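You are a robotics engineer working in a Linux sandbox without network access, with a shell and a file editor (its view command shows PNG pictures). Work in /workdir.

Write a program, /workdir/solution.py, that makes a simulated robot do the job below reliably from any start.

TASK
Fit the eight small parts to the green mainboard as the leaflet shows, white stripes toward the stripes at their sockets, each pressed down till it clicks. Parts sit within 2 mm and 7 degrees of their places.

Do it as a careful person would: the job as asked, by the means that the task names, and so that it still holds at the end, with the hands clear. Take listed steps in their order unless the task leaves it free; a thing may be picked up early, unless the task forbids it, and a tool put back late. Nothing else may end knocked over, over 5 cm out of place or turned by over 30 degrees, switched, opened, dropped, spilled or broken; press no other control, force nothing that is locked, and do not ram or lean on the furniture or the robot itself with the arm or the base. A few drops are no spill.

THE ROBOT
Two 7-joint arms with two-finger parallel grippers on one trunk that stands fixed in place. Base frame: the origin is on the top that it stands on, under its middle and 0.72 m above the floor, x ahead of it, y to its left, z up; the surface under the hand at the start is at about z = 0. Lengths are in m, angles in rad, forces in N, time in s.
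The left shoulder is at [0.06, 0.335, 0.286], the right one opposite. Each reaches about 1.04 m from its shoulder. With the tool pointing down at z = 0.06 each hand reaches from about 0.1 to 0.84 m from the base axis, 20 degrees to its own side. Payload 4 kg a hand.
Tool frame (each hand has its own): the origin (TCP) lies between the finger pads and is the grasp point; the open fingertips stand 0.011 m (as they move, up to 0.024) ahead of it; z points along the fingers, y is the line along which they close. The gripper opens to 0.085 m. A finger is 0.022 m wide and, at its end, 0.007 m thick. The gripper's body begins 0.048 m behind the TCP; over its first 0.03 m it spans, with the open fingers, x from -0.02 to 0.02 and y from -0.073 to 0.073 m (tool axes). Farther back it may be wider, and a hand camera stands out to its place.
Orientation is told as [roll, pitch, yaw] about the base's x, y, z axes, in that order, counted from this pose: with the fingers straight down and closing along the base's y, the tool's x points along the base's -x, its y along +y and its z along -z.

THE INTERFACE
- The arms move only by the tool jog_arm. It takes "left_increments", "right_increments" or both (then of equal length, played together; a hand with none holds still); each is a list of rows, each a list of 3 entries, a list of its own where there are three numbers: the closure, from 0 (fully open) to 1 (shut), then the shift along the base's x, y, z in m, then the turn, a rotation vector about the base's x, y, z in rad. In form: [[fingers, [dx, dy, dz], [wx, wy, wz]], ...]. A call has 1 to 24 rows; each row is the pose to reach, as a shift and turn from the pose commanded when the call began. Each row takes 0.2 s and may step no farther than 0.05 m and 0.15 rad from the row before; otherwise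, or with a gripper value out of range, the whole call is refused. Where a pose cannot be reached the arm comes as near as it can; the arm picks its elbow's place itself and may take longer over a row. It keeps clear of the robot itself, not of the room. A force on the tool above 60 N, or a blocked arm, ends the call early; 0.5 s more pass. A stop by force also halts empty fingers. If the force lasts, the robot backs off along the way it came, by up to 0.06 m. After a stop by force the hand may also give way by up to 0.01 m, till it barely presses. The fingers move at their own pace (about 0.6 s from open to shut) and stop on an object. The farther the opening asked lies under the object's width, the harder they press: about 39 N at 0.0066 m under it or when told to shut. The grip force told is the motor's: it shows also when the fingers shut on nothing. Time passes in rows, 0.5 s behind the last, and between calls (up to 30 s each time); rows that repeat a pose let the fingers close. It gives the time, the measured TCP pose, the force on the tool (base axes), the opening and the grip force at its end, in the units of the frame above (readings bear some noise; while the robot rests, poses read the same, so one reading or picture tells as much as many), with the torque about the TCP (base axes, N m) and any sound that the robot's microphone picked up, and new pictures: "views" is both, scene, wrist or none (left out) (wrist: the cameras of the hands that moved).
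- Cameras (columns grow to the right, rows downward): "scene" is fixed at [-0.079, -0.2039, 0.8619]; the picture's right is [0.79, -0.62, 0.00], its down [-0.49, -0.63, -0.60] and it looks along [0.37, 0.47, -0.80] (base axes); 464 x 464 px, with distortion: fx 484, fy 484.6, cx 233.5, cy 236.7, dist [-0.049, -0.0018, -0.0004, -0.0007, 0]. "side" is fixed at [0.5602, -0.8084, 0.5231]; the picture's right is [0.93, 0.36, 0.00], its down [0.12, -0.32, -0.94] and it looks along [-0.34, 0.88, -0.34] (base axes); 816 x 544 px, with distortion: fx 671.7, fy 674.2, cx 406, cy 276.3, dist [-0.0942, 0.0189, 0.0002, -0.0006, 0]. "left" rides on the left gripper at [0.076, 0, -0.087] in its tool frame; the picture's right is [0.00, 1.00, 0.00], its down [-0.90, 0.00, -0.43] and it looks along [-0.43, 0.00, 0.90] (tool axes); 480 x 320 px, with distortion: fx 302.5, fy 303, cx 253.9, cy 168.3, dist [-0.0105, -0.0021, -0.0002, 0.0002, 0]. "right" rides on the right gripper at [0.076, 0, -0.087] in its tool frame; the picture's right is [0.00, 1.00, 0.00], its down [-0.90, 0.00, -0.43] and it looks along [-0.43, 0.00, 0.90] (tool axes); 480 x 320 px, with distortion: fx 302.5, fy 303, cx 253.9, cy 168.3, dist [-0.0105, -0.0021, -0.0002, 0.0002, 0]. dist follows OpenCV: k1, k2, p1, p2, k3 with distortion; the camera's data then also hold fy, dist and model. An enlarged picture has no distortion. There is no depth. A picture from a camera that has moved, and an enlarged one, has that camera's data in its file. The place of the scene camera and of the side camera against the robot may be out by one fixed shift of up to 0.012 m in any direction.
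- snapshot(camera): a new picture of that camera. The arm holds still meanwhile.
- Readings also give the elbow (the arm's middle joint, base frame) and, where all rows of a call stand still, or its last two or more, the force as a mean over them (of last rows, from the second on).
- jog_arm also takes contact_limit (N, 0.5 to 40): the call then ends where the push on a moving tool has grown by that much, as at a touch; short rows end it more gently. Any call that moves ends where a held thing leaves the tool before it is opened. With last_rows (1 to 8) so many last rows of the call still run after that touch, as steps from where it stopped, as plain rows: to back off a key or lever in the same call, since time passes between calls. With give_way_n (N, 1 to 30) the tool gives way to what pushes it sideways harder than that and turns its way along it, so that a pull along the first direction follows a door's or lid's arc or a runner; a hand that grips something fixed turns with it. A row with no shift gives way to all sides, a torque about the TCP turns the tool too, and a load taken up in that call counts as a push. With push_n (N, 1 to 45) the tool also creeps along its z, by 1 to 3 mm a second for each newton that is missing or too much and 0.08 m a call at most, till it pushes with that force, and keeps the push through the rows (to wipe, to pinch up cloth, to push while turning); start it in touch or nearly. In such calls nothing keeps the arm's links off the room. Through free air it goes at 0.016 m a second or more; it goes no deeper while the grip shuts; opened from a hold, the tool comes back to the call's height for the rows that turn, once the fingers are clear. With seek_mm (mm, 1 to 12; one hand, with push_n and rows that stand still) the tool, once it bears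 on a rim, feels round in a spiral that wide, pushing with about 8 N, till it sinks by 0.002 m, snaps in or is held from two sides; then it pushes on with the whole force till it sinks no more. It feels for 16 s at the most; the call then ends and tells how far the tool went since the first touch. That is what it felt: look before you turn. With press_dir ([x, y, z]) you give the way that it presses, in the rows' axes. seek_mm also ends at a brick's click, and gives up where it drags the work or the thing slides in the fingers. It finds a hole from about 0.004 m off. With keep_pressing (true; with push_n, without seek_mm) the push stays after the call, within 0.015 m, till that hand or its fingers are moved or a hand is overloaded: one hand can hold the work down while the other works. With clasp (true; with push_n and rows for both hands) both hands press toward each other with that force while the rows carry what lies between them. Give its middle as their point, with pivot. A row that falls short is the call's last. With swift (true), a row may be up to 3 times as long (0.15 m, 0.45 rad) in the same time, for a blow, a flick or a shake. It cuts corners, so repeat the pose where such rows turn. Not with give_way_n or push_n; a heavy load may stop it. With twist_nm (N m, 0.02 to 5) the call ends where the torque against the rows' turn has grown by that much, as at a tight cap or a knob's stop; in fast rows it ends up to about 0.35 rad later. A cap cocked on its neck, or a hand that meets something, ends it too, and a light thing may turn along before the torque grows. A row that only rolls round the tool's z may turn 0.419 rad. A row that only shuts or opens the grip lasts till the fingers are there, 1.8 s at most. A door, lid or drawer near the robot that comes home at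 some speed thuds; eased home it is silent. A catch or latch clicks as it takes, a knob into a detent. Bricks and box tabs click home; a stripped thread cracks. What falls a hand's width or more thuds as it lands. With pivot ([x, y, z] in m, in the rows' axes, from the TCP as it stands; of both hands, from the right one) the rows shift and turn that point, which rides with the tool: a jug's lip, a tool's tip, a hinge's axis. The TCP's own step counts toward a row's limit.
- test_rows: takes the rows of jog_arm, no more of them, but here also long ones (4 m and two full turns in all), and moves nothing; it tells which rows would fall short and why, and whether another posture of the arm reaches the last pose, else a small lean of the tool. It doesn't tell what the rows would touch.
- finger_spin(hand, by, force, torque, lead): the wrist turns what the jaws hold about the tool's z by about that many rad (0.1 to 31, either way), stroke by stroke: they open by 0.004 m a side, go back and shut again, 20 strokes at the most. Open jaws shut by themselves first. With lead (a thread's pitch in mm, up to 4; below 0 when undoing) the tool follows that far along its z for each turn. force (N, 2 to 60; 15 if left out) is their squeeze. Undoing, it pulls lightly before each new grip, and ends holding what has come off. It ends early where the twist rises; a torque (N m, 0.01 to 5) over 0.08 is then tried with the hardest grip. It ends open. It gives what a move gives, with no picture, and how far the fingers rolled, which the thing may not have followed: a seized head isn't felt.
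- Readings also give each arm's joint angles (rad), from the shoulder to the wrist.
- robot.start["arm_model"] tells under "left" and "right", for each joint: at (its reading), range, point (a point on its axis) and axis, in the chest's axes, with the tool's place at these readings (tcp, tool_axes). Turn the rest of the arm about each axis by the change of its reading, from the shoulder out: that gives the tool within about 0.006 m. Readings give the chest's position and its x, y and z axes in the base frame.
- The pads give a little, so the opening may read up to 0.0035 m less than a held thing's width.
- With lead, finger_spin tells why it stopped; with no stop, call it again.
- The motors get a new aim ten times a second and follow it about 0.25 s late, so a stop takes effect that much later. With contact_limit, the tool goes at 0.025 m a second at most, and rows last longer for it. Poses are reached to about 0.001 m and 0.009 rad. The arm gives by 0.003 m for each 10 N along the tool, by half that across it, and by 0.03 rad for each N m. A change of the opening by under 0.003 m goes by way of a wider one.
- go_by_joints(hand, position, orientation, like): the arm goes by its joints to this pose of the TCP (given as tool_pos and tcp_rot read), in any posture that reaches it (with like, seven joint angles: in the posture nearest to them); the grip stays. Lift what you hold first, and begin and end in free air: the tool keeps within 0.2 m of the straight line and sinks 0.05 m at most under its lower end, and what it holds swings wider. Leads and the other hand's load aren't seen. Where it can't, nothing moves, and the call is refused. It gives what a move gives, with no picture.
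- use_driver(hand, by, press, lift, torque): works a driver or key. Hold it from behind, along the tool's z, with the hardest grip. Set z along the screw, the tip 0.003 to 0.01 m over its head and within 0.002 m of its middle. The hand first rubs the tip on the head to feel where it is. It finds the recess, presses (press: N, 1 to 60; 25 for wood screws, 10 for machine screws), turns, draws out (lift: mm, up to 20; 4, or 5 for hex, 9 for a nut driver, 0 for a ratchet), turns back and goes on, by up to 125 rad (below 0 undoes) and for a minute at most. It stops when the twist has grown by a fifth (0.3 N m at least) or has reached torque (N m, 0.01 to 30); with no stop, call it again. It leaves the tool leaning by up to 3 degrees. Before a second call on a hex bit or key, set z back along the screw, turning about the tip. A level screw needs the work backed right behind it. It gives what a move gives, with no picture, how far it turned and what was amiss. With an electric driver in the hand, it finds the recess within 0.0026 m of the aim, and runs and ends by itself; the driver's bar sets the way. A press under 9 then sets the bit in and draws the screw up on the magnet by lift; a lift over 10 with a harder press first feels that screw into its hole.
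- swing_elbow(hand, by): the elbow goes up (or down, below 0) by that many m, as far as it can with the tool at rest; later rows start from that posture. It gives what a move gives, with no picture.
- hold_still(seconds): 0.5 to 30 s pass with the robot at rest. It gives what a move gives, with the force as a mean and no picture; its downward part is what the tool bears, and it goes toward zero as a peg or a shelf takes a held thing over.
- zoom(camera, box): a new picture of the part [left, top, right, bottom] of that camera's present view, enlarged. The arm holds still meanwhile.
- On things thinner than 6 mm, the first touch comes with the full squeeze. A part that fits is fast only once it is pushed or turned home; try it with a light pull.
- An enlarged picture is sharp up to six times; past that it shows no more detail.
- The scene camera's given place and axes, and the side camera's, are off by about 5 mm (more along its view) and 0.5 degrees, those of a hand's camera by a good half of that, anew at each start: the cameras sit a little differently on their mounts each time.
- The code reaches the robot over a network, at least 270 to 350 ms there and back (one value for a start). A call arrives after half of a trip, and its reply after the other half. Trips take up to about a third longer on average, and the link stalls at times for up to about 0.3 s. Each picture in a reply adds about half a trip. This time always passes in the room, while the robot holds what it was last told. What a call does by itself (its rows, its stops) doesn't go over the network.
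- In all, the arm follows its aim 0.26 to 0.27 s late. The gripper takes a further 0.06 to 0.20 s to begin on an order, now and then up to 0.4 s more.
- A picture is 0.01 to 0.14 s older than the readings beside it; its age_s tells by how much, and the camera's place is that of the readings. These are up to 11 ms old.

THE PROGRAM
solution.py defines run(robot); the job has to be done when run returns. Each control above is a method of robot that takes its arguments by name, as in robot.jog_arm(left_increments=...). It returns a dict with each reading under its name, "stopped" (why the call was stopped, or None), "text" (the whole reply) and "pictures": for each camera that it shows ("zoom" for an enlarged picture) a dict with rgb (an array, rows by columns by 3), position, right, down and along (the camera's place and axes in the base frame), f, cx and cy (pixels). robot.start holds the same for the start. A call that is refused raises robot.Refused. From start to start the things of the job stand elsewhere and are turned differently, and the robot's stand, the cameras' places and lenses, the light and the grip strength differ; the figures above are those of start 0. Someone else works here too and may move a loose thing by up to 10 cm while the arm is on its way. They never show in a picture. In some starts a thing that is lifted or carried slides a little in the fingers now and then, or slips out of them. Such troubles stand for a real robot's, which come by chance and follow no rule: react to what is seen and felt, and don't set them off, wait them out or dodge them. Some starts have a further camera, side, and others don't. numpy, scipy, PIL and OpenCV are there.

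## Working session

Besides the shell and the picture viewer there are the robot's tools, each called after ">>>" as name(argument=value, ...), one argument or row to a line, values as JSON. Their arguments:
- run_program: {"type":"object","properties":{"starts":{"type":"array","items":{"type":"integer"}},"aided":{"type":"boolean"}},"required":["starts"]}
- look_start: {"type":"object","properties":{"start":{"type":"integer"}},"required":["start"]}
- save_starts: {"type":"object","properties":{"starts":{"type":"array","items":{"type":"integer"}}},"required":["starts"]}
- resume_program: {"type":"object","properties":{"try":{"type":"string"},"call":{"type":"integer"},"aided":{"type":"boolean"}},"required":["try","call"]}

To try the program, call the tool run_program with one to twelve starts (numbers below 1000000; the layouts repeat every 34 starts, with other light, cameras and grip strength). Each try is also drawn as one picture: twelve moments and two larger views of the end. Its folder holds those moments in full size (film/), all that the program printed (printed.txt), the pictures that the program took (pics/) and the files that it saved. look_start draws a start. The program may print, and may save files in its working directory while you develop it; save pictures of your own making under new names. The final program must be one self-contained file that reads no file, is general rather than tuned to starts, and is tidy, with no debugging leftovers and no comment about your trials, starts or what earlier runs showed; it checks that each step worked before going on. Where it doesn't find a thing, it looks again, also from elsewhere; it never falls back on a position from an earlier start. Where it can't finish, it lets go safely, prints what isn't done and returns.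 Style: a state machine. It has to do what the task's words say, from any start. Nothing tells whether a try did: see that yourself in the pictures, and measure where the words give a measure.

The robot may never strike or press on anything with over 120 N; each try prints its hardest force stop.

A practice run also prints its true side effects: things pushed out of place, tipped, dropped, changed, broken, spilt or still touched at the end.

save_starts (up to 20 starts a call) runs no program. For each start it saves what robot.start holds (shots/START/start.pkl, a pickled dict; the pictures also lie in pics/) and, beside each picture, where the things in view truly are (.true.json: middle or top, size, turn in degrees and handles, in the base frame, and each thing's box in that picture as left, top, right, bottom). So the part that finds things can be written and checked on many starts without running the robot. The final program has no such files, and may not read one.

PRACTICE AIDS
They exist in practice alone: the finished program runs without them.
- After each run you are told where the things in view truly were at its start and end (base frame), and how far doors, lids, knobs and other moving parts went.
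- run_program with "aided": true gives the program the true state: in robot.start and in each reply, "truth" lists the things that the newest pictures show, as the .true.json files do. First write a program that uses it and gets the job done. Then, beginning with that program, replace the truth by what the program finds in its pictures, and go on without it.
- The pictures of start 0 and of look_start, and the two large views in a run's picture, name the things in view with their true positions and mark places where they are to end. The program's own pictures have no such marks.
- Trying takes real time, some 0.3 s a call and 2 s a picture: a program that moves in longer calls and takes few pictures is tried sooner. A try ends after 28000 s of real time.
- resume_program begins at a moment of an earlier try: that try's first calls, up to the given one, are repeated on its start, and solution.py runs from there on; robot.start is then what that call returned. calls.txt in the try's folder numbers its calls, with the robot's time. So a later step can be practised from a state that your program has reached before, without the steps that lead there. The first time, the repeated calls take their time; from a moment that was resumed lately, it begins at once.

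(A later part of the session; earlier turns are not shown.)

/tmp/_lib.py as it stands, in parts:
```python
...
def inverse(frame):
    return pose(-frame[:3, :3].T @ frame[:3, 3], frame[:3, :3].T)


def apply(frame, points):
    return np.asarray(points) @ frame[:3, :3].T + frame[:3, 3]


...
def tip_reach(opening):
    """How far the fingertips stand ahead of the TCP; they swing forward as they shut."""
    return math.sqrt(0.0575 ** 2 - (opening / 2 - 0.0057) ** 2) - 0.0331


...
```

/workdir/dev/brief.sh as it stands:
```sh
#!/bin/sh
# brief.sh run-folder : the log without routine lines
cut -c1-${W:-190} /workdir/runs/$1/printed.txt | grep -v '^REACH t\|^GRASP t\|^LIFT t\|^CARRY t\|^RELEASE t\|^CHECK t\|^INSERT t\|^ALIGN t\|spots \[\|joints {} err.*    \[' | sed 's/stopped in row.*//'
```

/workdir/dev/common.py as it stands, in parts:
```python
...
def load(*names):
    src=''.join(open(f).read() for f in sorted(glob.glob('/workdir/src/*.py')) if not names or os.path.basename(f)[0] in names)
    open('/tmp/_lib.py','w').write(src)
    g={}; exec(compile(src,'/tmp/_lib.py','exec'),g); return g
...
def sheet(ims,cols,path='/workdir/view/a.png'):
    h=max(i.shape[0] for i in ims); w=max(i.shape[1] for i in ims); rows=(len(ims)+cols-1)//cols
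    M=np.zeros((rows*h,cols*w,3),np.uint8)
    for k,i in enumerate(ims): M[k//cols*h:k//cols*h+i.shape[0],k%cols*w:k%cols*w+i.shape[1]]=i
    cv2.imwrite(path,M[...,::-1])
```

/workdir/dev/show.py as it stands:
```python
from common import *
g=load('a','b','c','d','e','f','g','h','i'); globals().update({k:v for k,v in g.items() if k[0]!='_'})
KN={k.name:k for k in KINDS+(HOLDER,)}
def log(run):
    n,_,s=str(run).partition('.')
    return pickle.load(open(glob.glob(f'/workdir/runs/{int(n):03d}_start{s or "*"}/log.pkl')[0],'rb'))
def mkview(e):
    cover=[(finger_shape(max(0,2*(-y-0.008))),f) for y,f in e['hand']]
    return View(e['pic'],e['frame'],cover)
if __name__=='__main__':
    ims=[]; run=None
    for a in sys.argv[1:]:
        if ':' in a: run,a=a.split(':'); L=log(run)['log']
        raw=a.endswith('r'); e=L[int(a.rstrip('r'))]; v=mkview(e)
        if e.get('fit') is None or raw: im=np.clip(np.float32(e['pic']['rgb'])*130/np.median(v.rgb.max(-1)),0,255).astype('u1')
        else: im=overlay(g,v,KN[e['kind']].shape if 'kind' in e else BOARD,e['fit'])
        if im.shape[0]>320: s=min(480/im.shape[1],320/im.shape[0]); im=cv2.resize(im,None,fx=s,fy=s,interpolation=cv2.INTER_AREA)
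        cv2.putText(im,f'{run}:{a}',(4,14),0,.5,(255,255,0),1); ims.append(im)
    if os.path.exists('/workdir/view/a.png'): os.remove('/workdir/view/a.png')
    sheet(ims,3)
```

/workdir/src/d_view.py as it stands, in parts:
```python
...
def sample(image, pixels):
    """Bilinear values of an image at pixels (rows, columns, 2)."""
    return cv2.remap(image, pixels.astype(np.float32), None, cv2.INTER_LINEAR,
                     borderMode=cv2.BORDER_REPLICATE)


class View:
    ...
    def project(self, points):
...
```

```bash
cd /workdir && cat dev/truth.py dev/plan0.py dev/common.py; python3 - <<'E'
import json,glob
for s in range(34):
    T={}
    for f in glob.glob(f'shots/{s}/pics/*.true.json'):
        for t in json.load(open(f))['things']:
            T[(t['name'],tuple(t['centre']))]=t
    o=[]
    for (n,c),t in T.items():
        if 'fuse' in n or n.startswith('mainboard') and 'leaf' not in n: o.append(f"{n} {c} y{t['yaw']} t{t['tilt']}")
    print(s,sorted(o))
E
```

```text
from common import *
def things(i):
    th={}
    for f in glob.glob(f'/workdir/shots/{i}/pics/*.true.json'):
        for t in json.load(open(f))['things']: th[(t['name'],tuple(t['centre']))]=t
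    return list(th.values())
def board(i):
    for t in things(i):
        if t['name']=='peg holder': return np.array(t['centre'][:2]+[0])+[-0.010,0.365,0]
        if t['name']=='fuse holder': return np.array(t['centre'][:2]+[0])+[0.035,-0.15,0]
if __name__=='__main__':
    import collections; A=collections.defaultdict(list)
    for i in range(34):
        b=board(i); P=[t for t in things(i) if any(w in t['name'] for w in('module','relay','flat fuse','connector'))]
        for t in things(i): A[t['name']].append(np.r_[np.array(t['centre'])-b,t['foot_top_z'][1],t['size'][:2]])
        C=np.array([t['centre'][:2] for t in P]); D=np.linalg.norm(C[:,None]-C,axis=2)+np.eye(len(C))
        print(i,b[:2],len(P),'mind',D.min().round(3),end=' | ')
    print()
    for k,v in A.items(): v=np.array(v); print(k,len(v),v.min(0)[:2],v.max(0))
from truth import *
g=load('a','b','c','d','e','f','g','h'); globals().update({k:v for k,v in g.items() if k[0]!='_' and k not in('board',)})
NAME={'driver module':DRIVER,'processor module':PROCESSOR,'plug-in relay':RELAY,'flat fuse':FUSE,'motor connector':MOTOR,'power connector':POWER}
def true_frame(t):
    k=NAME[t['name']]; R=turn(Z*np.radians(t['yaw']))@turn(X*np.radians(t['tilt']))
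    p=np.array(t['centre'])-R@k.shape.centre; p[2]=-(k.shape.corners@R[2]).min(); return pose(p,R)
def start(i): return pickle.load(open(f'/workdir/shots/{i}/start.pkl','rb'))
def world(i):
    B=Bench(); b=board(i); B.board=pose(b,turn(-Z*np.pi/2)); B.loose.append(Part(HOLDER,B.board@pose((-.15,-.035,0))))
    B.leaflet=B.board@pose((0,0.29-0.0965,0))@LEAN
    if i==4: B.leaflet=pose((0.57,0.363,0),turn(Z*np.radians(-95)))@pose((0,-0.0965,0))@LEAN
    for t in things(i):
        if t['name'] in NAME: B.loose.append(Part(NAME[t['name']],true_frame(t)))
        if t['name']=='mainboard leaflet': B.leaflet=pose(t['centre'][:2]+[0],turn(Z*np.radians(t['yaw'])))@pose((0,-0.0965,0))@LEAN
    return B
if __name__=='__main__':
  for i in map(int,sys.argv[1:]):
    B=world(i); t0=time.time(); out=f'{i} {B.board[:2,3]}:'; S=start(i); Q={h:np.array(S[h+'_joint angles']) for h in HANDS}
    def go(h,q,balls,tall=None):
        global out
        r=route(h,Q[h],q,balls,tall or B.tall_blocks(h),B.low_blocks()); Q[h]=q; out+='!R!' if r is None else '' if len(r)==1 else f'r{len(r)}'
    for h in HANDS:
        B.parking[h]=parking_posture(h,B.standing_blocks(),B.board,Q[h]); go(h,B.parking[h],hand_balls(.085),B.standing_blocks()+arm_blocks(other_hand(h),Q[other_hand(h)]))
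    out+=str([len(viewpoints(h,B.board[:3,3]+.02*Z,(.22,.3),B.tall_blocks(h))[0]) for h in HANDS]); cur=None
    for n in range(14):
        todo=[s for s in range(8) if s not in B.seated and any(p.kind is SOCKETS[s][0] for p in B.loose)]
        if not todo: break
        k=SOCKETS[todo[0]][0]; socks=[s for s in todo if SOCKETS[s][0] is k]
        m=plan_transfer(B,[p for p in B.loose if p.kind is k],socks,{h:(Q[h],OTHER_HAND_COST*(h!=cur)) for h in HANDS})
        if m is None: out+=f' !!!{k.name}{[p.centre[:2] for p in B.loose if p.kind is k]}'; B.loose=[p for p in B.loose if p.kind is not k]; continue
        p=m.part; ti=lambda F:round(np.degrees(np.arccos(-(F@m.grip.tool)[2,2])))
        out+=f" {k.name[:3]}:{m.hand[0]}{'xyz'[m.grip.family[0]]}{ti(p.frame)}/{ti(m.goal)}={m.cost:.1f}{'S' if m.socket is None else ''}"
        if cur and cur!=m.hand: go(cur,B.parking[cur],hand_balls(.03))
        cur=m.hand; go(cur,m.joints,hand_balls(.03))
        c,j=visit_costs(cur,k,[m.grip],m.goal,B.tall_blocks(cur),B.low_blocks(p),TIGHT); go(cur,j[0,np.argmin(c[0]+.2*swing(j[0],Q[cur]))],np.vstack([hand_balls(m.grip.width),load_balls(k,inverse(m.grip.tool))]))
        if m.socket is None: p.frame=m.goal
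        else: B.loose.remove(p); B.seated.add(m.socket)
    print(out,f'{time.time()-t0:.0f}s',flush=True)
import glob, pickle, sys, os, time, json
def load(*names):
    src=''.join(open(f).read() for f in sorted(glob.glob('/workdir/src/*.py')) if not names or os.path.basename(f)[0] in names)
    open('/tmp/_lib.py','w').write(src)
    g={}; exec(compile(src,'/tmp/_lib.py','exec'),g); return g
import numpy as np, cv2
np.set_printoptions(precision=3,suppress=True,linewidth=170)
def overlay(g,view,shape,frame,others=(),sc=1,img=None,gain=None):
    if img is None:
        gain=gain or 130/np.median(view.rgb.max(-1))
        img=cv2.resize(np.clip(view.rgb*gain,0,255).astype('u1'),None,fx=sc,fy=sc,interpolation=cv2.INTER_CUBIC)
    o=g['Outline'](view,shape,frame,others)
    px=(view.project(g['apply'](frame,o.points))+0.5)*sc-0.5
    for p,c in zip(px,o.contrast.any(1)):
        cv2.circle(img,(int(round(p[0]*16)),int(round(p[1]*16))),10,(0,255,255) if c else (255,0,255),-1,cv2.LINE_AA,4)
    return img
def sheet(ims,cols,path='/workdir/view/a.png'):
    h=max(i.shape[0] for i in ims); w=max(i.shape[1] for i in ims); rows=(len(ims)+cols-1)//cols
    M=np.zeros((rows*h,cols*w,3),np.uint8)
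    for k,i in enumerate(ims): M[k//cols*h:k//cols*h+i.shape[0],k%cols*w:k%cols*w+i.shape[1]]=i
    cv2.imwrite(path,M[...,::-1])
0 ['flat fuse (0.324, 0.047, 0.002) y-139.0 t87']
1 ['flat fuse (0.191, 0.179, 0.002) y-23.0 t87', 'fuse holder (0.27, 0.405, 0.007) y-90.0 t0']
2 ['flat fuse (0.127, 0.382, 0.002) y47.0 t87']
3 []
4 ['flat fuse (0.425, 0.161, 0.002) y-14.0 t87']
5 ['flat fuse (0.224, 0.355, 0.002) y51.0 t87', 'fuse holder (0.17, 0.205, 0.007) y-90.0 t0']
6 ['flat fuse (0.128, 0.241, 0.002) y86.0 t87']
7 ['flat fuse (0.234, 0.448, 0.002) y-51.0 t87', 'fuse holder (0.17, 0.305, 0.007) y-90.0 t0']
8 ['flat fuse (0.197, 0.517, 0.002) y-78.0 t87']
9 ['flat fuse (0.389, 0.543, 0.002) y9.0 t87']
10 ['flat fuse (0.274, 0.282, 0.002) y11.0 t87', 'fuse holder (0.17, 0.205, 0.007) y-90.0 t0']
11 ['flat fuse (0.282, 0.311, 0.002) y55.0 t87', 'fuse holder (0.17, 0.205, 0.007) y-90.0 t0']
12 ['flat fuse (0.275, 0.193, 0.005) y91.0 t106']
13 ['flat fuse (0.445, 0.508, 0.002) y-144.0 t87', 'fuse holder (0.22, 0.455, 0.007) y-90.0 t0']
14 ['flat fuse (0.204, 0.057, 0.002) y-81.0 t87', 'fuse holder (0.22, 0.355, 0.007) y-90.0 t0']
15 ['flat fuse (0.386, 0.502, 0.002) y66.0 t87']
16 ['flat fuse (0.067, 0.442, 0.002) y-25.0 t87', 'fuse holder (0.17, 0.505, 0.007) y-90.0 t0']
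17 ['flat fuse (0.328, 0.477, 0.002) y15.0 t87']
18 ['flat fuse (0.101, 0.083, 0.002) y-153.0 t87']
19 ['flat fuse (0.423, 0.503, 0.002) y-80.0 t87']
20 ['flat fuse (0.148, 0.782, 0.002) y85.0 t87']
21 ['flat fuse (0.331, 0.065, 0.002) y164.0 t87']
22 ['flat fuse (0.064, 0.03, 0.002) y46.0 t87', 'fuse holder (0.17, 0.155, 0.007) y-90.0 t0']
23 ['flat fuse (0.174, 0.703, 0.002) y-92.0 t87']
24 ['flat fuse (0.303, 0.465, 0.002) y11.0 t87', 'fuse holder (0.17, 0.505, 0.007) y-90.0 t0']
25 ['flat fuse (0.225, 0.302, 0.002) y156.0 t87', 'fuse holder (0.17, 0.205, 0.007) y-90.0 t0']
26 ['flat fuse (0.255, 0.03, 0.002) y-18.0 t87']
27 ['flat fuse (0.335, 0.479, 0.002) y0.0 t87']
28 ['flat fuse (0.334, 0.244, 0.002) y153.0 t87']
29 ['flat fuse (0.252, 0.48, 0.002) y-61.0 t87']
30 ['flat fuse (0.254, 0.513, 0.002) y180.0 t87', 'fuse holder (0.17, 0.405, 0.007) y-90.0 t0']
31 ['flat fuse (0.442, 0.459, 0.002) y56.0 t87', 'fuse holder (0.27, 0.405, 0.007) y-90.0 t0']
32 ['flat fuse (0.39, 0.402, 0.002) y9.0 t87', 'fuse holder (0.22, 0.355, 0.007) y-90.0 t0']
33 ['flat fuse (0.235, 0.702, 0.002) y-126.0 t87', 'fuse holder (0.17, 0.705, 0.007) y-90.0 t0']
```

```bash
cd /workdir && dev/brief.sh 011_start28 | awk '/SOCKET_X/{f=1} 1' | grep -n "" | sed -n '/socket 4/,$p' | cut -c1-200 | grep -v "truth" | head -120
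```

```text
80:    plan_transfer [2.9s] relay right socket 4 cost 1.9 (0, 40, -1) tilt 50/40 tip [ 0.   3.4 18.6] goal [279.5 144.6  19.3] yaw -90.5 tilt 0.2
82:    locate_part [7.2s] #40 relay at [220. 359.  13.] [0.0] -> c [219.8 356.9  12. ] 2. ] yaw 146.1 tilt 90.0 a 0.26
84:    locate_part [1.2s] #42 fuse holder at [220. 353.  12.] [0.0] -> c [219.8 354.8   6.6]   0.1] yaw 89.6 tilt 0.0 a 0.86
85:REACH: the relay is no longer where it was
86:RECOVER t343.6 cpu102
87:CHOOSE t356.5 cpu102
88:SURVEY t356.5 cpu102
90:    locate_part [12.6s] #44 relay at [212. 279.  12.] [0.018000000000000002, 0.026] -> c [216.3 282.5  39. ]  39.5] yaw 0.2 tilt 91.9 a 0.20
92:    locate_part [12.9s] #45 relay at [211. 235.  12.] [0.018000000000000002, 0.026] -> c [212.4 233.5  34.1]  17.6] yaw -3.2 tilt 4.8 a 0.25
94:    locate_part [8.8s] #46 relay at [303. 232.  12.] [0.018000000000000002, 0.026] -> c [281.9 251.5  38.3] 9.9] yaw -54.8 tilt 95.6 a 0.27
96:    locate_part [14.9s] #47 relay at [249. 249.  12.] [0.018000000000000002, 0.026] -> c [241.2 259.2  31.7]  33.2] yaw 3.4 tilt 95.1 a 0.28
98:    locate_part [14.7s] #50 relay at [208. 127.  12.] [0.018000000000000002, 0.026] -> c [215.6 147.4  43.8] 27.4] yaw -89.4 tilt 7.7 a 0.33
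99:CHOOSE t425.9 cpu169
100:    plan_transfer [4.8s] relay right socket 4 cost 0.2 (0, 0, -1) tilt 8/0 tip [ 0.  -0.1 11.5] goal [279.5 144.6  19.3] yaw -90.5 tilt 0.2
102:    locate_part [14.0s] #51 relay at [216. 147.  44.] [0.018000000000000002, 0.026] -> c [233.1 146.6  29.4] 30.7] yaw 88.9 tilt 94.3 a 0.25
104:    locate_part [1.2s] #53 relay at [143. -14.  11.] [0.0] -> c [138.6   3.   16.5]   0. ] yaw 12.6 tilt 0.0 a 0.47
106:    locate_part [13.6s] #54 relay at [263. 145.  12.] [0.018000000000000002, 0.026] -> c [230.3 139.4  34.4]  17.8] yaw 89.8 tilt 2.1 a 0.36
108:    locate_part [1.9s] #55 fuse holder at [206. 123.  12.] [0.018000000000000002, 0.026] -> c [213.5 136.7  23.1]   16.6] yaw 0.1 tilt 3.4 a 0.42
110:    locate_part [12.7s] #56 relay at [215. 185.  12.] [0.018000000000000002, 0.026] -> c [207.7 171.8  36.7] 36.3] yaw -0.8 tilt 88.6 a 0.24
111:REACH: the relay is no longer where it was
112:RECOVER t451.3 cpu219
113:CHOOSE t451.3 cpu219
114:    plan_transfer [3.9s] relay right socket 4 cost 0.2 (0, 0, 1) tilt 2/0 tip [ 0.  -0.1 21.6] goal [279.5 144.6  19.3] yaw -90.5 tilt 0.2
116:    locate_part [12.6s] #57 relay at [230. 139.  34.] [0.018000000000000002, 0.026] -> c [231.3 144.2  42.1]  25.8] yaw 88.7 tilt 9.4 a 0.38
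118:    locate_part [12.1s] #59 relay at [231. 144.  42.] [0.018000000000000002, 0.026] -> c [230.8 135.4  43.6]  27.2] yaw 89.1 tilt 8.2 a 0.36
120:    locate_part [12.5s] #60 relay at [213. 185.  12.] [0.018000000000000002, 0.026] -> c [210.3 176.7  42.4] 25.9] yaw -91.4 tilt 3.0 a 0.20
122:    locate_part [9.0s] #61 fuse holder at [213. 185.  12.] [0.018000000000000002, 0.026] -> c [213.1 170.5  23.9] 17.5] yaw -89.1 tilt 1.7 a 0.19
123:CHOOSE t504.0 cpu270
124:    plan_transfer [4.5s] relay right socket 4 cost 0.3 (0, 0, 1) tilt 8/0 tip [ 0.  -0.1 11.5] goal [279.5 144.6  19.3] yaw -90.5 tilt 0.2
126:    locate_part [9.1s] #62 relay at [231. 135.  44.] [0.018000000000000002, 0.026] -> c [233.  145.8  38.1] .2] yaw -103.1 tilt 90.4 a 0.25
128:    locate_part [1.2s] #64 relay at [137. -10.  11.] [0.0] -> c [138.3   2.1  16.5]  -0. ] yaw 16.4 tilt 0.0 a 0.60
130:    locate_part [10.7s] #65 relay at [213. 185.  12.] [0.018000000000000002, 0.026] -> c [213.7 177.5  42.8] 26.3] yaw -91.0 tilt 2.4 a 0.20
132:    locate_part [13.8s] #66 relay at [263. 145.  12.] [0.018000000000000002, 0.026] -> c [259.2 143.5  31.6] 15.2] yaw -91.0 tilt 5.7 a 0.33
133:REACH: the relay is no longer where it was
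134:RECOVER t559.1 cpu310
135:CHOOSE t559.1 cpu310
136:    plan_transfer [4.2s] relay right socket 4 cost 0.3 (1, 0, 1) tilt 6/0 tip [ 0.9  0.  18.5] goal [279.5 144.6  19.3] yaw -90.5 tilt 0.2
138:    locate_part [13.1s] #67 relay at [259. 143.  32.] [0.018000000000000002, 0.026] -> c [251.2 150.8  42. ]  25.4] yaw -0.5 tilt 0.9 a 0.31
140:    locate_part [12.7s] #69 relay at [251. 151.  42.] [0.018000000000000002, 0.026] -> c [251.3 151.5  42.3]  25.7] yaw -0.6 tilt 1.6 a 0.29
142:    locate_part [11.6s] #70 relay at [207. 217.  12.] [0.018000000000000002, 0.026] -> c [228.6 229.   43.3]  26.8] yaw 87.1 tilt 0.9 a 0.23
144:    locate_part [7.5s] #71 fuse holder at [281. 203.  12.] [0.018000000000000002, 0.026] -> c [291.6 212.6  26.1]  19.7] yaw 88.7 tilt 7.7 a 0.39
146:    locate_part [1.6s] #72 fuse holder at [308. 116.  12.] [0.0, np.float64(0.006)] -> c [294.3 130.5   5.7]  -0.8] yaw -0.9 tilt 1.6 a 0.53
148:    locate_part [8.0s] #73 fuse holder at [202. 119.  12.] [0.0, np.float64(0.006)] -> c [212.3 133.9   5.3]  -1.2] yaw 91.4 tilt 1.2 a 0.39
149:CHOOSE t608.9 cpu370
150:SURVEY t608.9 cpu370
152:    locate_part [1.1s] #75 motor connector at [209.  61.  11.] [0.0] -> c [208.2  62.   10.5] -0. ] yaw 100.1 tilt 0.0 a 0.61
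154:    locate_part [1.3s] #76 relay at [133.  -2.  11.] [0.0] -> c [137.8   1.9  16.5]  -0. ] yaw 16.3 tilt 0.0 a 0.59
155:CHOOSE t674.6 cpu373
156:    plan_transfer [3.8s] relay right socket 4 cost 0.4 (1, 0, -1) tilt 0/0 tip [ 0.9  0.  18.5] goal [279.5 144.6  19.3] yaw -90.5 tilt 0.2
158:    locate_part [0.9s] #77 relay at [138.   2.  17.] [0.0] -> c [139.5   1.9  16.5]  -0. ] yaw 16.3 tilt 0.0 a 0.61
160:    locate_held [0.0s] #79 d [ 0.02  0.   -0.03] rot [0.001 0.01  0.009] a 0.48 | c [139.    1.7  92.2] 5.7] yaw 15.7 tilt 0.4 prior c [139.    1.7  92.2]
162:    locate_held [0.1s] #80 d [ 0.06 -0.07 -0.02] rot [ 0.005 -0.005  0.003] a 0.50 | c [281.  143.9  51.6] . ] yaw -90.4 tilt 0.5 prior c [280.9 144.   51.5]
163:      t728.5 jog {'push_n': 25, 'seek_mm': 3} err [  0.5   0.  -10.9] rot 0.006 F [0.0, 0.0, 0.3] w 0.026 snap [-0.0003, 0.0001, -0.0061] 
165:    seated? #81 [-0.4  0.2  0.7] [ 0.002  0.002 -0.   ] a 0.70
166:CHOOSE t732.4 cpu379
167:    plan_transfer [7.0s] flat fuse right socket None cost 9.9 (2, 270, 1) tilt 3/3 tip [-10.1  -0.8   9.5] goal [122.5 112.6   1.7] yaw 44.5 tilt 87.0
169:    locate_part [1.0s] #82 flat fuse at [334. 242.   2.] [0.0] -> c [333.9 243.6   2.1] 1.7] yaw 152.1 tilt 87.1 a 0.68
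170:      t766.6 jog {} err [0.6 2.  3.8] rot 0.007 F [0.3, 0.0, 3.8] w 0.0001    
171:GRASP: the fingers did not close on the flat fuse as planned
172:RECOVER t766.6 cpu388
173:      t768.9 jog {} err [0.6 1.9 4. ] rot 0.006 F [0.2, -0.2, 0.3] w 0.0229    
174:CHOOSE t771.4 cpu388
175:    plan_transfer [15.7s] flat fuse right socket None cost 10.0 (2, 270, -1) tilt 3/3 tip [-12.1  -0.8   9.5] goal [360.   -2.8   1.7] yaw -135.5 tilt 87.3
177:    locate_part [0.9s] #84 flat fuse at [334. 244.   2.] [0.0] -> c [330.2 236.5   2.1] 1.7] yaw 153.4 tilt 87.1 a 0.66
179:    locate_part [10.6s] #86 fuse holder at [299. 202.  12.] [0.018000000000000002, 0.026] -> c [308.  195.3  31. ]  24.5] yaw 89.7 tilt 4.2 a 0.29
180:CHOOSE t799.8 cpu416
181:    plan_transfer [14.7s] flat fuse right socket None cost 10.3 (2, 270, -1) tilt 3/3 tip [-12.1  -0.8   9.5] goal [360.   -2.8   1.7] yaw -135.5 tilt 87.3
183:    locate_part [0.8s] #87 flat fuse at [330. 236.   2.] [0.0] -> c [330.7 236.9   2.1] 1.7] yaw 153.6 tilt 87.1 a 0.69
185:    locate_part [9.8s] #89 fuse holder at [299. 184.  12.] [0.018000000000000002, 0.026] -> c [316.  196.3  39.5] 39.5] yaw 88.7 tilt 89.5 a 0.26
187:    locate_part [7.1s] #90 fuse holder at [273. 201.  12.] [0.018000000000000002, 0.026] -> c [308.  195.4  30.5] 7. ] yaw 88.9 tilt 177.3 a 0.20
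188:      t858.9 jog {} err [0.7 1.9 4.6] rot 0.004 F [0.1, 1.3, 5.4] w 0.0    
189:GRASP: the fingers did not close on the flat fuse as planned
190:RECOVER t858.9 cpu450
191:      t861.3 jog {} err [0.7 1.8 4.8] rot 0.002 F [-0.4, -0.1, 0.9] w 0.0227    
192:CHOOSE t863.5 cpu450
193:    plan_transfer [14.5s] flat fuse right socket None cost 10.7 (2, 260, 1) tilt 10/10 tip [-12.1   0.8   9.5] goal [122.5 112.6   1.7] yaw 44.5 tilt 87.0
195:    locate_part [0.9s] #91 flat fuse at [331. 237.   2.] [0.0] -> c [330.2 224.6   2.1] 1.7] yaw 154.7 tilt 87.1 a 0.62
197:    locate_part [8.2s] #93 fuse holder at [310. 296.  12.] [0.0, np.float64(0.006)] -> c [302.5 296.1   6.1]  -0.4] yaw -0.6 tilt 0.5 a 0.12
199:    locate_part [7.6s] #94 fuse holder at [265. 243.  12.] [0.018000000000000002, 0.026] -> c [278.6 247.4  39.9] 40. ] yaw -0.8 tilt 91.4 a 0.23
200:CHOOSE t890.1 cpu482
201:    plan_transfer [15.6s] flat fuse right socket None cost 10.6 (2, 260, 1) tilt 10/10 tip [-12.1   0.8   9.5] goal [122.5 112.6   1.7] yaw 44.5 tilt 87.0
203:    locate_part [1.1s] #95 flat fuse at [330. 225.   2.] [0.0] -> c [330.5 224.4   2.1] 1.7] yaw 154.8 tilt 87.1 a 0.66
205:    locate_part [7.7s] #97 fuse holder at [261. 225.  12.] [0.018000000000000002, 0.026] -> c [278.6 227.6  34. ] 3.6] yaw 178.5 tilt 86.0 a 0.32
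206:CHOOSE t926.4 cpu507
207:    plan_transfer [14.8s] flat fuse right socket None cost 10.8 (2, 260, 1) tilt 10/10 tip [-12.1   0.8   9.5] goal [122.5 112.6   1.7] yaw 44.5 tilt 87.0
209:    locate_part [1.3s] #98 flat fuse at [330. 224.   2.] [0.0] -> c [329.9 224.7   2.1] 1.7] yaw 154.8 tilt 87.1 a 0.70
211:    locate_part [9.5s] #100 fuse holder at [307. 236.  12.] [0.018000000000000002, 0.026] -> c [287.9 252.8  33.7] 0.2] yaw 89.6 tilt 176.0 a 0.31
212:CHOOSE t953.4 cpu534
213:    plan_transfer [13.1s] flat fuse right socket None cost 10.6 (2, 260, 1) tilt 10/10 tip [-12.1   0.8   9.5] goal [122.5 112.6   1.7] yaw 44.5 tilt 87.0
215:    locate_part [1.2s] #101 flat fuse at [330. 225.   2.] [0.0] -> c [330.4 224.5   2.1] 1.7] yaw 154.9 tilt 87.1 a 0.66
217:    locate_part [6.8s] #103 fuse holder at [261. 225.  12.] [0.018000000000000002, 0.026] -> c [278.8 227.6  33.3] 33.8] yaw -1.3 tilt 93.9 a 0.31
218:CHOOSE t980.5 cpu556
219:    plan_transfer [13.4s] flat fuse right socket None cost 10.6 (2, 260, 1) tilt 10/10 tip [-12.1   0.8   9.5] goal [122.5 112.6   1.7] yaw 44.5 tilt 87.0
221:    locate_part [1.1s] #104 flat fuse at [330. 224.   2.] [0.0] -> c [330.4 224.5   2.1] 1.7] yaw 155.0 tilt 87.1 a 0.65
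222:GRASP: the fingers did not close on the flat fuse as planned
223:RECOVER t1017.9 cpu571
224:CHOOSE t1022.2 cpu571
225:    plan_transfer [12.3s] flat fuse right socket None cost 10.7 (2, 260, -1) tilt 10/10 tip [-12.1   0.8   9.5] goal [122.5 112.6   1.7] yaw 44.5 tilt 87.0
227:    locate_part [0.9s] #106 flat fuse at [330. 224.   2.] [0.0] -> c [330.  219.2   2.1] 1.7] yaw 154.9 tilt 87.1 a 0.57
229:    locate_part [9.2s] #108 fuse holder at [301. 230.  12.] [0.018000000000000002, 0.026] -> c [301.2 229.9  32.9]  26.4] yaw 87.4 tilt 4.4 a 0.24
230:CHOOSE t1047.2 cpu594
231:    plan_transfer [12.9s] flat fuse right socket None cost 10.7 (2, 260, -1) tilt 10/10 tip [-12.1   0.8   9.5] goal [122.5 112.6   1.7] yaw 44.5 tilt 87.0
233:    locate_part [1.0s] #109 flat fuse at [330. 219.   2.] [0.0] -> c [330.3 219.2   2.1] 1.7] yaw 154.8 tilt 87.1 a 0.67
234:GRASP: the fingers did not close on the flat fuse as planned
235:RECOVER t1083.8 cpu609
236:CHOOSE t1088.4 cpu609
237:    plan_transfer [13.0s] flat fuse right socket None cost 11.1 (2, 270, 1) tilt 3/3 tip [-12.1  -0.8   9.5] goal [122.5 112.6   1.7] yaw 44.5 tilt 87.0
239:    locate_part [1.1s] #111 flat fuse at [330. 219.   2.] [0.0] -> c [330.4 214.6   2.2] 1.7] yaw 156.1 tilt 87.1 a 0.73
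240:CHOOSE t1114.8 cpu624
241:    plan_transfer [13.6s] flat fuse right socket None cost 10.8 (2, 270, 1) tilt 3/3 tip [-12.1  -0.8   9.5] goal [122.5 112.6   1.7] yaw 44.5 tilt 87.0
243:    locate_part [1.3s] #113 flat fuse at [330. 215.   2.] [0.0] -> c [330.4 214.8   2.1] 1.7] yaw 156.6 tilt 87.1 a 0.68
245:    locate_held [0.0s] #115 d [ 0.11 -0.03 -0.42] rot [-0.002 -0.018  0.007] a 0.66 | c [329.4 212.5  79. ] 5] yaw 156.1 tilt 87.1 prior c [329.6 212.5  78.6]
246:SET_DOWN t1155.6 cpu640
248:    locate_held [0.0s] #116 d [-0.06 -0.02  0.1 ] rot [-0.003 -0.004  0.006] a 0.75 | c [127.6 107.5  80.1] .6] yaw 43.9 tilt 86.9 prior c [127.6 107.5  80.2]
249:      t1162.7 jog {'contact_limit': 2} err [0.  0.4 2.8] rot 0.004 F [0.6, -0.5, 0.9] w 0.0188   
250:CHOOSE t1166.8 cpu640
251:    plan_transfer [0.5s] flat fuse right socket 5 cost 4.0 (0, 330, 1) tilt 57/30 tip [0.  7.2 9.1] goal [227.1 222.   19.7] yaw -90.5 tilt 0.2
253:    locate_part [1.2s] #117 flat fuse at [129. 106.   2.] [0.0] -> c [129.  106.    2.1]  1.7] yaw 44.9 tilt 87.1 a 0.74
254:      t1189.8 jog {'contact_limit': 3} err [0.4 0.1 1.3] rot 0.003 F [-1.1, 0.4, 0.3] w 0.0278   
256:    locate_held [0.0s] #119 d [ 0.25 -0.13  0.17] rot [ 0.003 -0.002 -0.005] a 0.65 | c [151.1  82.7  60.2] .7] yaw 45.1 tilt 86.9 prior c [151.4  82.6  60.1]
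```

```bash
cd /workdir && for r in 010_start4 011_start2 011_start28 011_start5; do echo == $r; grep -n -B14 -A3 "left its place\|leaves\|left the" runs/$r/printed.txt | grep -v "spots\|truth" | cut -c1-260 | head -24; done; grep -h "plan_transfer.*fuse.*socket 5" runs/01[01]*/printed.txt | cut -c1-120
```

```text
== 010_start4
147-    seated? #47 [ 0.3 -0.1 -0.4] [ 0.011  0.002 -0.003] a 0.63
148-CHOOSE t466.5 cpu143
149-    plan_transfer [0.3s] flat fuse left socket 5 cost 4.8 (0, 320, 1) tilt 47/40 tip [ 0.   6.  10.2] goal [277.  271.9  20.1] yaw -90.2 tilt 0.1
150-REACH t466.5 cpu143
151-      t481.2 joints {} err [-0.  -0.2 -0.7] rot 0.003 F [0.6, -0.6, -1.1] w 0.028    [ 0.31 -0.01  0.31  0.01  0.    0.    0.01]
153-    locate_part [0.4s] #48 flat fuse at [425. 161.   2.] [0.0] -> c [424.2 161.4   2.1] 1.7] yaw -13.6 tilt 87.1 a 0.69
155-GRASP t491.5 cpu145
156-      t499.3 jog {'contact_limit': 3} err [ 0.4 -0.4  1. ] rot 0.003 F [-0.1, 0.1, 1.4] w 0.0278   stopped in row 7 (left hand): the force on the tool changed by as much as was asked; the c 
157-LIFT t500.9 cpu145
159-    locate_held [0.0s] #50 d [ 0.42 -0.44  0.07] rot [-0.004 -0.006  0.006] a 0.59 | c [416.9 133.8  66.9] 3] yaw -14.3 tilt 86.6 prior c [417.3 133.4  66.6]
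160-CARRY t504.7 cpu145
161:      t508.8 joints {} err [ 15.9 -25.1  -3.7] rot 0.310 F [-0.1, 0.9, 0.1] w 0.0   stopped (left hand): the held thing left the tool; the commanded pose is now the measured  [ 0.08 -0.05 -0.    0.05  0.07 -0.12 -0.34]
162:CARRY: a move was stopped: stopped (left hand): the held thing left the tool; the commanded pose is now the measured one
163-RECOVER t508.8 cpu145
164-CHOOSE t510.6 cpu145
165-SURVEY t510.6 cpu145
== 011_start2
152-    locate_part [1.2s] #47 flat fuse at [128. 382.   2.] [0.0] -> c [127.  382.    2.1]  1.7] yaw 46.9 tilt 87.1 a 0.73
154-GRASP t410.0 cpu124
155-      t416.1 jog {'contact_limit': 5} err [ 2.8 -2.3  6.8] rot 0.004 F [-0.3, 0.5, -1.2] w 0.028    
156-      t417.2 jog {'contact_limit': 6} err [ 2.5 -1.9  5.2] rot 0.003 F [-0.4, 0.1, -0.5] w 0.028    
157-      t418.3 jog {'contact_limit': 6} err [ 1.9 -1.4  3.9] rot 0.002 F [-0.8, -0.5, -0.3] w 0.028    
158-      t419.5 jog {'contact_limit': 6} err [ 3.4 -2.6  7.2] rot 0.004 F [0.2, -0.7, 0.2] w 0.028    
159-      t422.6 jog {'contact_limit': 3} err [-0.6  0.9  0.6] rot 0.000 F [0.4, -0.9, 0.4] w 0.028   stopped in row 10 (left hand): the force on the tool changed by as much as was asked; the  
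160-LIFT t424.5 cpu124
162-    locate_held [0.0s] #49 d [0.66 0.26 0.21] rot [-0.008 -0.004  0.009] a 0.60 | c [149.  362.6  65.2] .7] yaw 46.1 tilt 86.8 prior c [149.3 362.   64.9]
163-CARRY t428.8 cpu124
164-      REFUSED left [0.054, 0.791, -0.567, 2.325, 0.529, 1.079, 2.756] [0.028, 0.628, -0.0, 1.967, -0.009, 1.239, -0.028] [-1.382, -0.014, 0.417, 1.014, 0.003, 1.696, 2.314] a move was refused: it found no way there; nothing moved
165:      t435.2 joints {} err [-0.2  0.1 -0.4] rot 0.003 F [-0.8, -0.8, -0.1] w 0.0   stopped (left hand): the held thing left the tool; the commanded pose is now the measured  [-0.01  0.01 -0.   -0.01  0.01 -0.   -0.01]
166:CARRY: a move was stopped: stopped (left hand): the held thing left the tool; the commanded pose is now the measured one
167-RECOVER t435.2 cpu124
168-CHOOSE t436.9 cpu124
169-SURVEY t436.9 cpu124
== 011_start28
344-      t1162.7 jog {'contact_limit': 2} err [0.  0.4 2.8] rot 0.004 F [0.6, -0.5, 0.9] w 0.0188   stopped in row 11 (right hand): the force on the tool changed by as much as was asked; the 
345-RELEASE t1162.7 cpu640
346-CHOOSE t1166.8 cpu640
347-    plan_transfer [0.5s] flat fuse right socket 5 cost 4.0 (0, 330, 1) tilt 57/30 tip [0.  7.2 9.1] goal [227.1 222.   19.7] yaw -90.5 tilt 0.2
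348-REACH t1166.8 cpu641
350-    locate_part [1.2s] #117 flat fuse at [129. 106.   2.] [0.0] -> c [129.  106.    2.1]  1.7] yaw 44.9 tilt 87.1 a 0.74
352-GRASP t1177.8 cpu643
353-      t1189.8 jog {'contact_limit': 3} err [0.4 0.1 1.3] rot 0.003 F [-1.1, 0.4, 0.3] w 0.0278   stopped in row 7 (right hand): the force on the tool changed by as much as was asked; the  
354-LIFT t1191.4 cpu644
356-    locate_held [0.0s] #119 d [ 0.25 -0.13  0.17] rot [ 0.003 -0.002 -0.005] a 0.65 | c [151.1  82.7  60.2] .7] yaw 45.1 tilt 86.9 prior c [151.4  82.6  60.1]
357-CARRY t1195.3 cpu644
358:      t1205.0 joints {} err [-7.9 -8.7 -5.1] rot 0.191 F [-1.0, 1.0, 0.7] w 0.0   stopped (right hand): the held thing left the tool; the commanded pose is now the measured [ 0.02 -0.03  0.04  0.08 -0.02  0.05 -0.16]
359:CARRY: a move was stopped: stopped (right hand): the held thing left the tool; the commanded pose is now the measured one
360-RECOVER t1205.0 cpu644
361-CHOOSE t1206.6 cpu644
362-SURVEY t1206.6 cpu644
== 011_start5
35-    locate_part [1.6s] #16 driver module at [170. 323.  12.] [0.0] -> c [171.6 322.5  11.5]  -0. ] yaw 73.4 tilt 0.0 a 0.58
37-    locate_part [3.5s] #17 processor module at [ 24. 187.  11.] [0.0] -> c [ 26.2 187.9  10.1] 0. ] yaw -146.9 tilt 0.0 a 0.64
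38-CHOOSE t92.3 cpu43
39-    plan_transfer [7.7s] driver module right socket 0 cost 0.3 (0, 0, 1) tilt 0/0 tip [ 0.   1.2 11.7] goal [231.4 110.8  19.5] yaw -90.5 tilt 0.2
40-REACH t92.3 cpu50
42-    locate_part [2.3s] #18 driver module at [233. 230.  12.] [0.0] -> c [231.5 230.5  11.5]  -0. ] yaw 62.4 tilt 0.0 a 0.69
44-GRASP t114.8 cpu54
45-LIFT t127.4 cpu54
47-    locate_held [0.1s] #20 d [-0.03  0.07  0.16] rot [-0.001 -0.006  0.016] a 0.64 | c [229.6 229.   88.7] 7.1] yaw 61.5 tilt 0.4 prior c [229.5 229.   88.8]
48-CARRY t131.4 cpu54
49:      t137.2 joints {} err [ 2.2 62.3 -8.8] rot 1.346 F [-0.1, 0.0, 0.6] w 0.0 thud  stopped (right hand): the held thing left the tool; the commanded pose is now the measured [ 0.01  0.13 -0.03 -0.22  0.02  0.09  1.3 ]
50:CARRY: a move was stopped: stopped (right hand): the held thing left the tool; the commanded pose is now the measured one
51-RECOVER t137.2 cpu54
52-CHOOSE t139.0 cpu54
53-    plan_transfer [5.1s] driver module right socket 0 cost 0.3 (0, 0, -1) tilt 0/0 tip [ 0.   1.2 11.7] goal [231.4 110.8  19.5] yaw -90.5 tilt 0.2
    plan_transfer [0.3s] flat fuse right socket 5 cost 4.0 (0, 320, 1) tilt 47/40 tip [ 0.   6.  10.2] goal [177.2  21.8
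    plan_transfer [0.3s] flat fuse left socket 5 cost 4.8 (0, 320, 1) tilt 47/40 tip [ 0.   6.  10.2] goal [277.  271.9 
    plan_transfer [0.3s] flat fuse left socket 5 cost 4.3 (0, 320, -1) tilt 47/40 tip [ 0.   5.9 10.2] goal [277.  271.9
    plan_transfer [0.2s] flat fuse left socket 5 cost 4.2 (0, 320, -1) tilt 47/40 tip [ 0.   6.  10.2] goal [277.  271.9
    plan_transfer [0.2s] flat fuse left socket 5 cost 4.2 (0, 320, -1) tilt 47/40 tip [ 0.   6.  10.2] goal [277.  271.9
    plan_transfer [0.2s] flat fuse left socket 5 cost 4.2 (0, 320, -1) tilt 47/40 tip [ 0.   6.  10.2] goal [277.  271.9
    plan_transfer [0.2s] flat fuse left socket 5 cost 4.2 (0, 320, -1) tilt 47/40 tip [ 0.   6.  10.2] goal [277.  271.9
    plan_transfer [0.3s] flat fuse left socket 5 cost 4.2 (0, 320, -1) tilt 47/40 tip [ 0.   6.  10.2] goal [277.  271.9
    plan_transfer [0.5s] flat fuse left socket 5 cost 4.2 (0, 320, -1) tilt 47/40 tip [ 0.   6.  10.2] goal [277.  271.9
    plan_transfer [0.4s] flat fuse left socket 5 cost 4.2 (0, 320, -1) tilt 47/40 tip [ 0.   6.  10.2] goal [277.  271.9
    plan_transfer [0.4s] flat fuse left socket 5 cost 4.2 (0, 320, -1) tilt 47/40 tip [ 0.   6.  10.2] goal [277.  271.9
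    plan_transfer [0.4s] flat fuse left socket 5 cost 4.2 (0, 320, -1) tilt 47/40 tip [ 0.   6.  10.2] goal [277.  271.9
    plan_transfer [0.4s] flat fuse left socket 5 cost 4.2 (0, 320, -1) tilt 47/40 tip [ 0.   6.  10.2] goal [277.  271.9
    plan_transfer [0.4s] flat fuse left socket 5 cost 4.2 (0, 320, -1) tilt 47/40 tip [ 0.   6.  10.2] goal [277.  271.9
    plan_transfer [0.4s] flat fuse left socket 5 cost 4.2 (0, 320, -1) tilt 47/40 tip [ 0.   6.  10.2] goal [277.  271.9
    plan_transfer [0.4s] flat fuse left socket 5 cost 4.2 (0, 320, -1) tilt 47/40 tip [ 0.   6.  10.2] goal [277.  271.9
    plan_transfer [0.2s] flat fuse left socket 5 cost 4.2 (0, 320, -1) tilt 47/40 tip [ 0.   6.  10.2] goal [277.  271.9
    plan_transfer [0.2s] flat fuse left socket 5 cost 4.2 (0, 320, -1) tilt 47/40 tip [ 0.   6.  10.2] goal [277.  271.9
    plan_transfer [0.2s] flat fuse left socket 5 cost 4.1 (0, 320, 1) tilt 47/40 tip [ 0.   6.  10.2] goal [177.4 371.7 
    plan_transfer [0.3s] flat fuse left socket 5 cost 4.2 (0, 320, -1) tilt 47/40 tip [ 0.   6.  10.2] goal [177.4 371.7
    plan_transfer [0.3s] flat fuse left socket 5 cost 4.1 (0, 320, -1) tilt 47/40 tip [ 0.   6.  10.2] goal [177.4 371.7
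    plan_transfer [0.3s] flat fuse left socket 5 cost 4.1 (0, 320, -1) tilt 47/40 tip [ 0.   6.  10.2] goal [177.4 371.7
    plan_transfer [0.2s] flat fuse left socket 5 cost 4.1 (0, 320, -1) tilt 47/40 tip [ 0.   6.  10.2] goal [177.4 371.7
    plan_transfer [0.3s] flat fuse left socket 5 cost 4.5 (0, 320, 1) tilt 47/40 tip [ 0.   6.  10.2] goal [277.1 272.1 
    plan_transfer [0.2s] flat fuse left socket 5 cost 4.5 (0, 320, 1) tilt 47/40 tip [ 0.   6.  10.2] goal [176.8 371.8 
    plan_transfer [0.5s] flat fuse right socket 5 cost 3.9 (0, 330, 1) tilt 57/30 tip [0.  7.3 9.1] goal [226.8 222.2  1
    plan_transfer [0.2s] flat fuse left socket 5 cost 4.8 (0, 320, 1) tilt 47/40 tip [ 0.   6.  10.2] goal [226.7 321.9 
    plan_transfer [0.2s] flat fuse left socket 5 cost 4.5 (0, 320, 1) tilt 47/40 tip [ 0.   6.  10.2] goal [177.4 371.9 
    plan_transfer [0.5s] flat fuse right socket 5 cost 4.0 (0, 330, 1) tilt 57/30 tip [0.  7.2 9.1] goal [227.1 222.   1
    plan_transfer [0.4s] flat fuse left socket 5 cost 4.1 (0, 320, 1) tilt 47/40 tip [ 0.   6.  10.2] goal [177.3 571.8 
    plan_transfer [0.3s] flat fuse right socket 5 cost 4.0 (0, 320, 1) tilt 47/40 tip [ 0.   6.  10.2] goal [177.1  72.3
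```

```bash
cd /workdir && export OMP_NUM_THREADS=1 OPENBLAS_NUM_THREADS=1; cat > dev/fuse1.py <<'E'
from show import *
for d in sorted(glob.glob('/workdir/runs/0*')):
    n=os.path.basename(d)
    if int(n[:3])<int(sys.argv[1]) or not os.path.exists(d+'/log.pkl'): continue
    L=pickle.load(open(d+'/log.pkl','rb'))['log']
    for i,e in enumerate(L):
        if e['tag']=='held' and e['kind']=='flat fuse':
            H=inverse(e['tool'])@e['fit']
            if abs(H[2,2])<0.2: continue
            c=apply(H,np.array([[0,0,0.01775],[0,-.0025,0.019],[0,.0025,.019],[0,.0025,.0165],[0,-.0025,.0165]]))*1000
            w=2*(-e['hand'][0][0]-0.008)
            print(n,i,'cap centre: |x| %.1f  behind tip %.1f  y %.1f'%(abs(c[0,0]),tip_reach(0.019)*1000-c[0,2],c[0,1]),'w %.1f'%(w*1000),'ang %.0f'%np.degrees(np.arccos(-H[2,2])), 'xaxis',H[:3,0].round(3))
E
python3 dev/fuse1.py 9 | awk '!(/010_start4/ && ++c>8)'
```

```text
009_start4 67 cap centre: |x| 10.8  behind tip -3.4  y -0.6 w 19.3 ang 23 xaxis [0.002 1.    0.001]
009_start4 68 cap centre: |x| 10.8  behind tip -3.6  y -0.6 w 19.3 ang 22 xaxis [0.003 1.    0.003]
009_start4 69 cap centre: |x| 10.1  behind tip 1.0  y -0.4 w 19.3 ang 22 xaxis [0.002 1.    0.003]
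009_start4 70 cap centre: |x| 10.1  behind tip 0.9  y -0.2 w 19.3 ang 21 xaxis [0.003 1.    0.003]
010_start22 54 cap centre: |x| 9.1  behind tip 1.5  y 0.3 w 19.3 ang 41 xaxis [0.008 1.    0.005]
010_start22 55 cap centre: |x| 9.3  behind tip 1.2  y 0.3 w 19.3 ang 40 xaxis [0.012 1.    0.008]
010_start4 50 cap centre: |x| 8.4  behind tip 1.6  y -0.5 w 18.9 ang 40 xaxis [-0.006  1.    -0.004]
010_start9 58 cap centre: |x| 7.8  behind tip 0.3  y 0.3 w 19.3 ang 40 xaxis [-0.011  1.    -0.01 ]
010_start9 72 cap centre: |x| 8.6  behind tip 2.4  y 0.2 w 19.4 ang 37 xaxis [ 0.004 -1.     0.001]
010_start9 73 cap centre: |x| 8.8  behind tip 2.7  y 0.0 w 19.4 ang 37 xaxis [ 0.003 -1.     0.002]
011_start1 55 cap centre: |x| 9.0  behind tip 2.1  y 0.3 w 19.4 ang 39 xaxis [0.005 1.    0.004]
011_start1 56 cap centre: |x| 9.0  behind tip 2.0  y 0.3 w 19.4 ang 39 xaxis [0.008 1.    0.007]
011_start16 71 cap centre: |x| 6.5  behind tip -0.4  y -0.0 w 19.0 ang 132 xaxis [0.004 1.    0.003]
011_start16 72 cap centre: |x| 6.6  behind tip -0.3  y 0.0 w 19.0 ang 132 xaxis [0.008 1.    0.005]
011_start16 75 cap centre: |x| 9.0  behind tip 1.8  y -0.0 w 19.2 ang 40 xaxis [-0.003  1.    -0.002]
011_start16 76 cap centre: |x| 9.1  behind tip 1.7  y -0.1 w 19.2 ang 40 xaxis [-0.005  1.    -0.003]
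011_start18 80 cap centre: |x| 9.8  behind tip 3.6  y -0.2 w 19.3 ang 29 xaxis [ 0.001  1.    -0.   ]
011_start18 81 cap centre: |x| 9.8  behind tip 3.7  y -0.2 w 19.3 ang 29 xaxis [0.005 1.    0.004]
011_start2 49 cap centre: |x| 6.5  behind tip -0.1  y 0.2 w 18.9 ang 40 xaxis [-0.009  1.    -0.008]
011_start2 58 cap centre: |x| 15.9  behind tip 7.1  y 0.0 w 18.3 ang 49 xaxis [0.002 1.    0.002]
011_start2 59 cap centre: |x| 15.8  behind tip 7.3  y 0.1 w 18.3 ang 49 xaxis [0.002 1.    0.002]
011_start23 84 cap centre: |x| 10.1  behind tip 2.4  y -0.3 w 19.3 ang 40 xaxis [0.007 1.    0.006]
011_start23 85 cap centre: |x| 10.1  behind tip 2.3  y -0.4 w 19.3 ang 40 xaxis [0.007 1.    0.006]
011_start28 119 cap centre: |x| 10.2  behind tip 3.8  y -0.1 w 19.2 ang 30 xaxis [0.005 1.    0.003]
011_start33 59 cap centre: |x| 7.5  behind tip 0.3  y 0.3 w 19.4 ang 40 xaxis [-0.01   1.    -0.008]
011_start33 60 cap centre: |x| 7.7  behind tip -0.1  y 0.2 w 19.4 ang 40 xaxis [-0.018  1.    -0.016]
011_start5 50 cap centre: |x| 7.7  behind tip -0.1  y 0.3 w 19.3 ang 41 xaxis [-0.004  1.    -0.003]
011_start5 51 cap centre: |x| 7.9  behind tip -0.2  y 0.0 w 19.3 ang 41 xaxis [-0.006  1.    -0.003]
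```

```bash
cd /workdir && export OMP_NUM_THREADS=1 OPENBLAS_NUM_THREADS=1; cat > dev/t2.py <<'E'
from show import *
ims=[]
for run,ns in (('11.28',(2,3,4)),('11.1',(2,3,4))):
    L=log(run)
    for n in ns:
        e=L['log'][n]; v=mkview(e); B=e['fit'] if e.get('fit') is not None else L['board']
        xs,ys=np.meshgrid(np.arange(-.12,.12,.0005),np.arange(.08,-.08,-.0005))
        P=apply(B,np.stack([xs,ys,0*xs+0.006],-1)); im=sample(v.rgb,v.project(P)); im=np.clip(im*130/np.median(im.max(-1)),0,255).astype('u1').copy()
        cv2.rectangle(im,(40,34),(440,286),(255,0,255),1); ims.append(im)
sheet(ims,3)
E
python3 dev/t2.py
```

```text
(no output)
```

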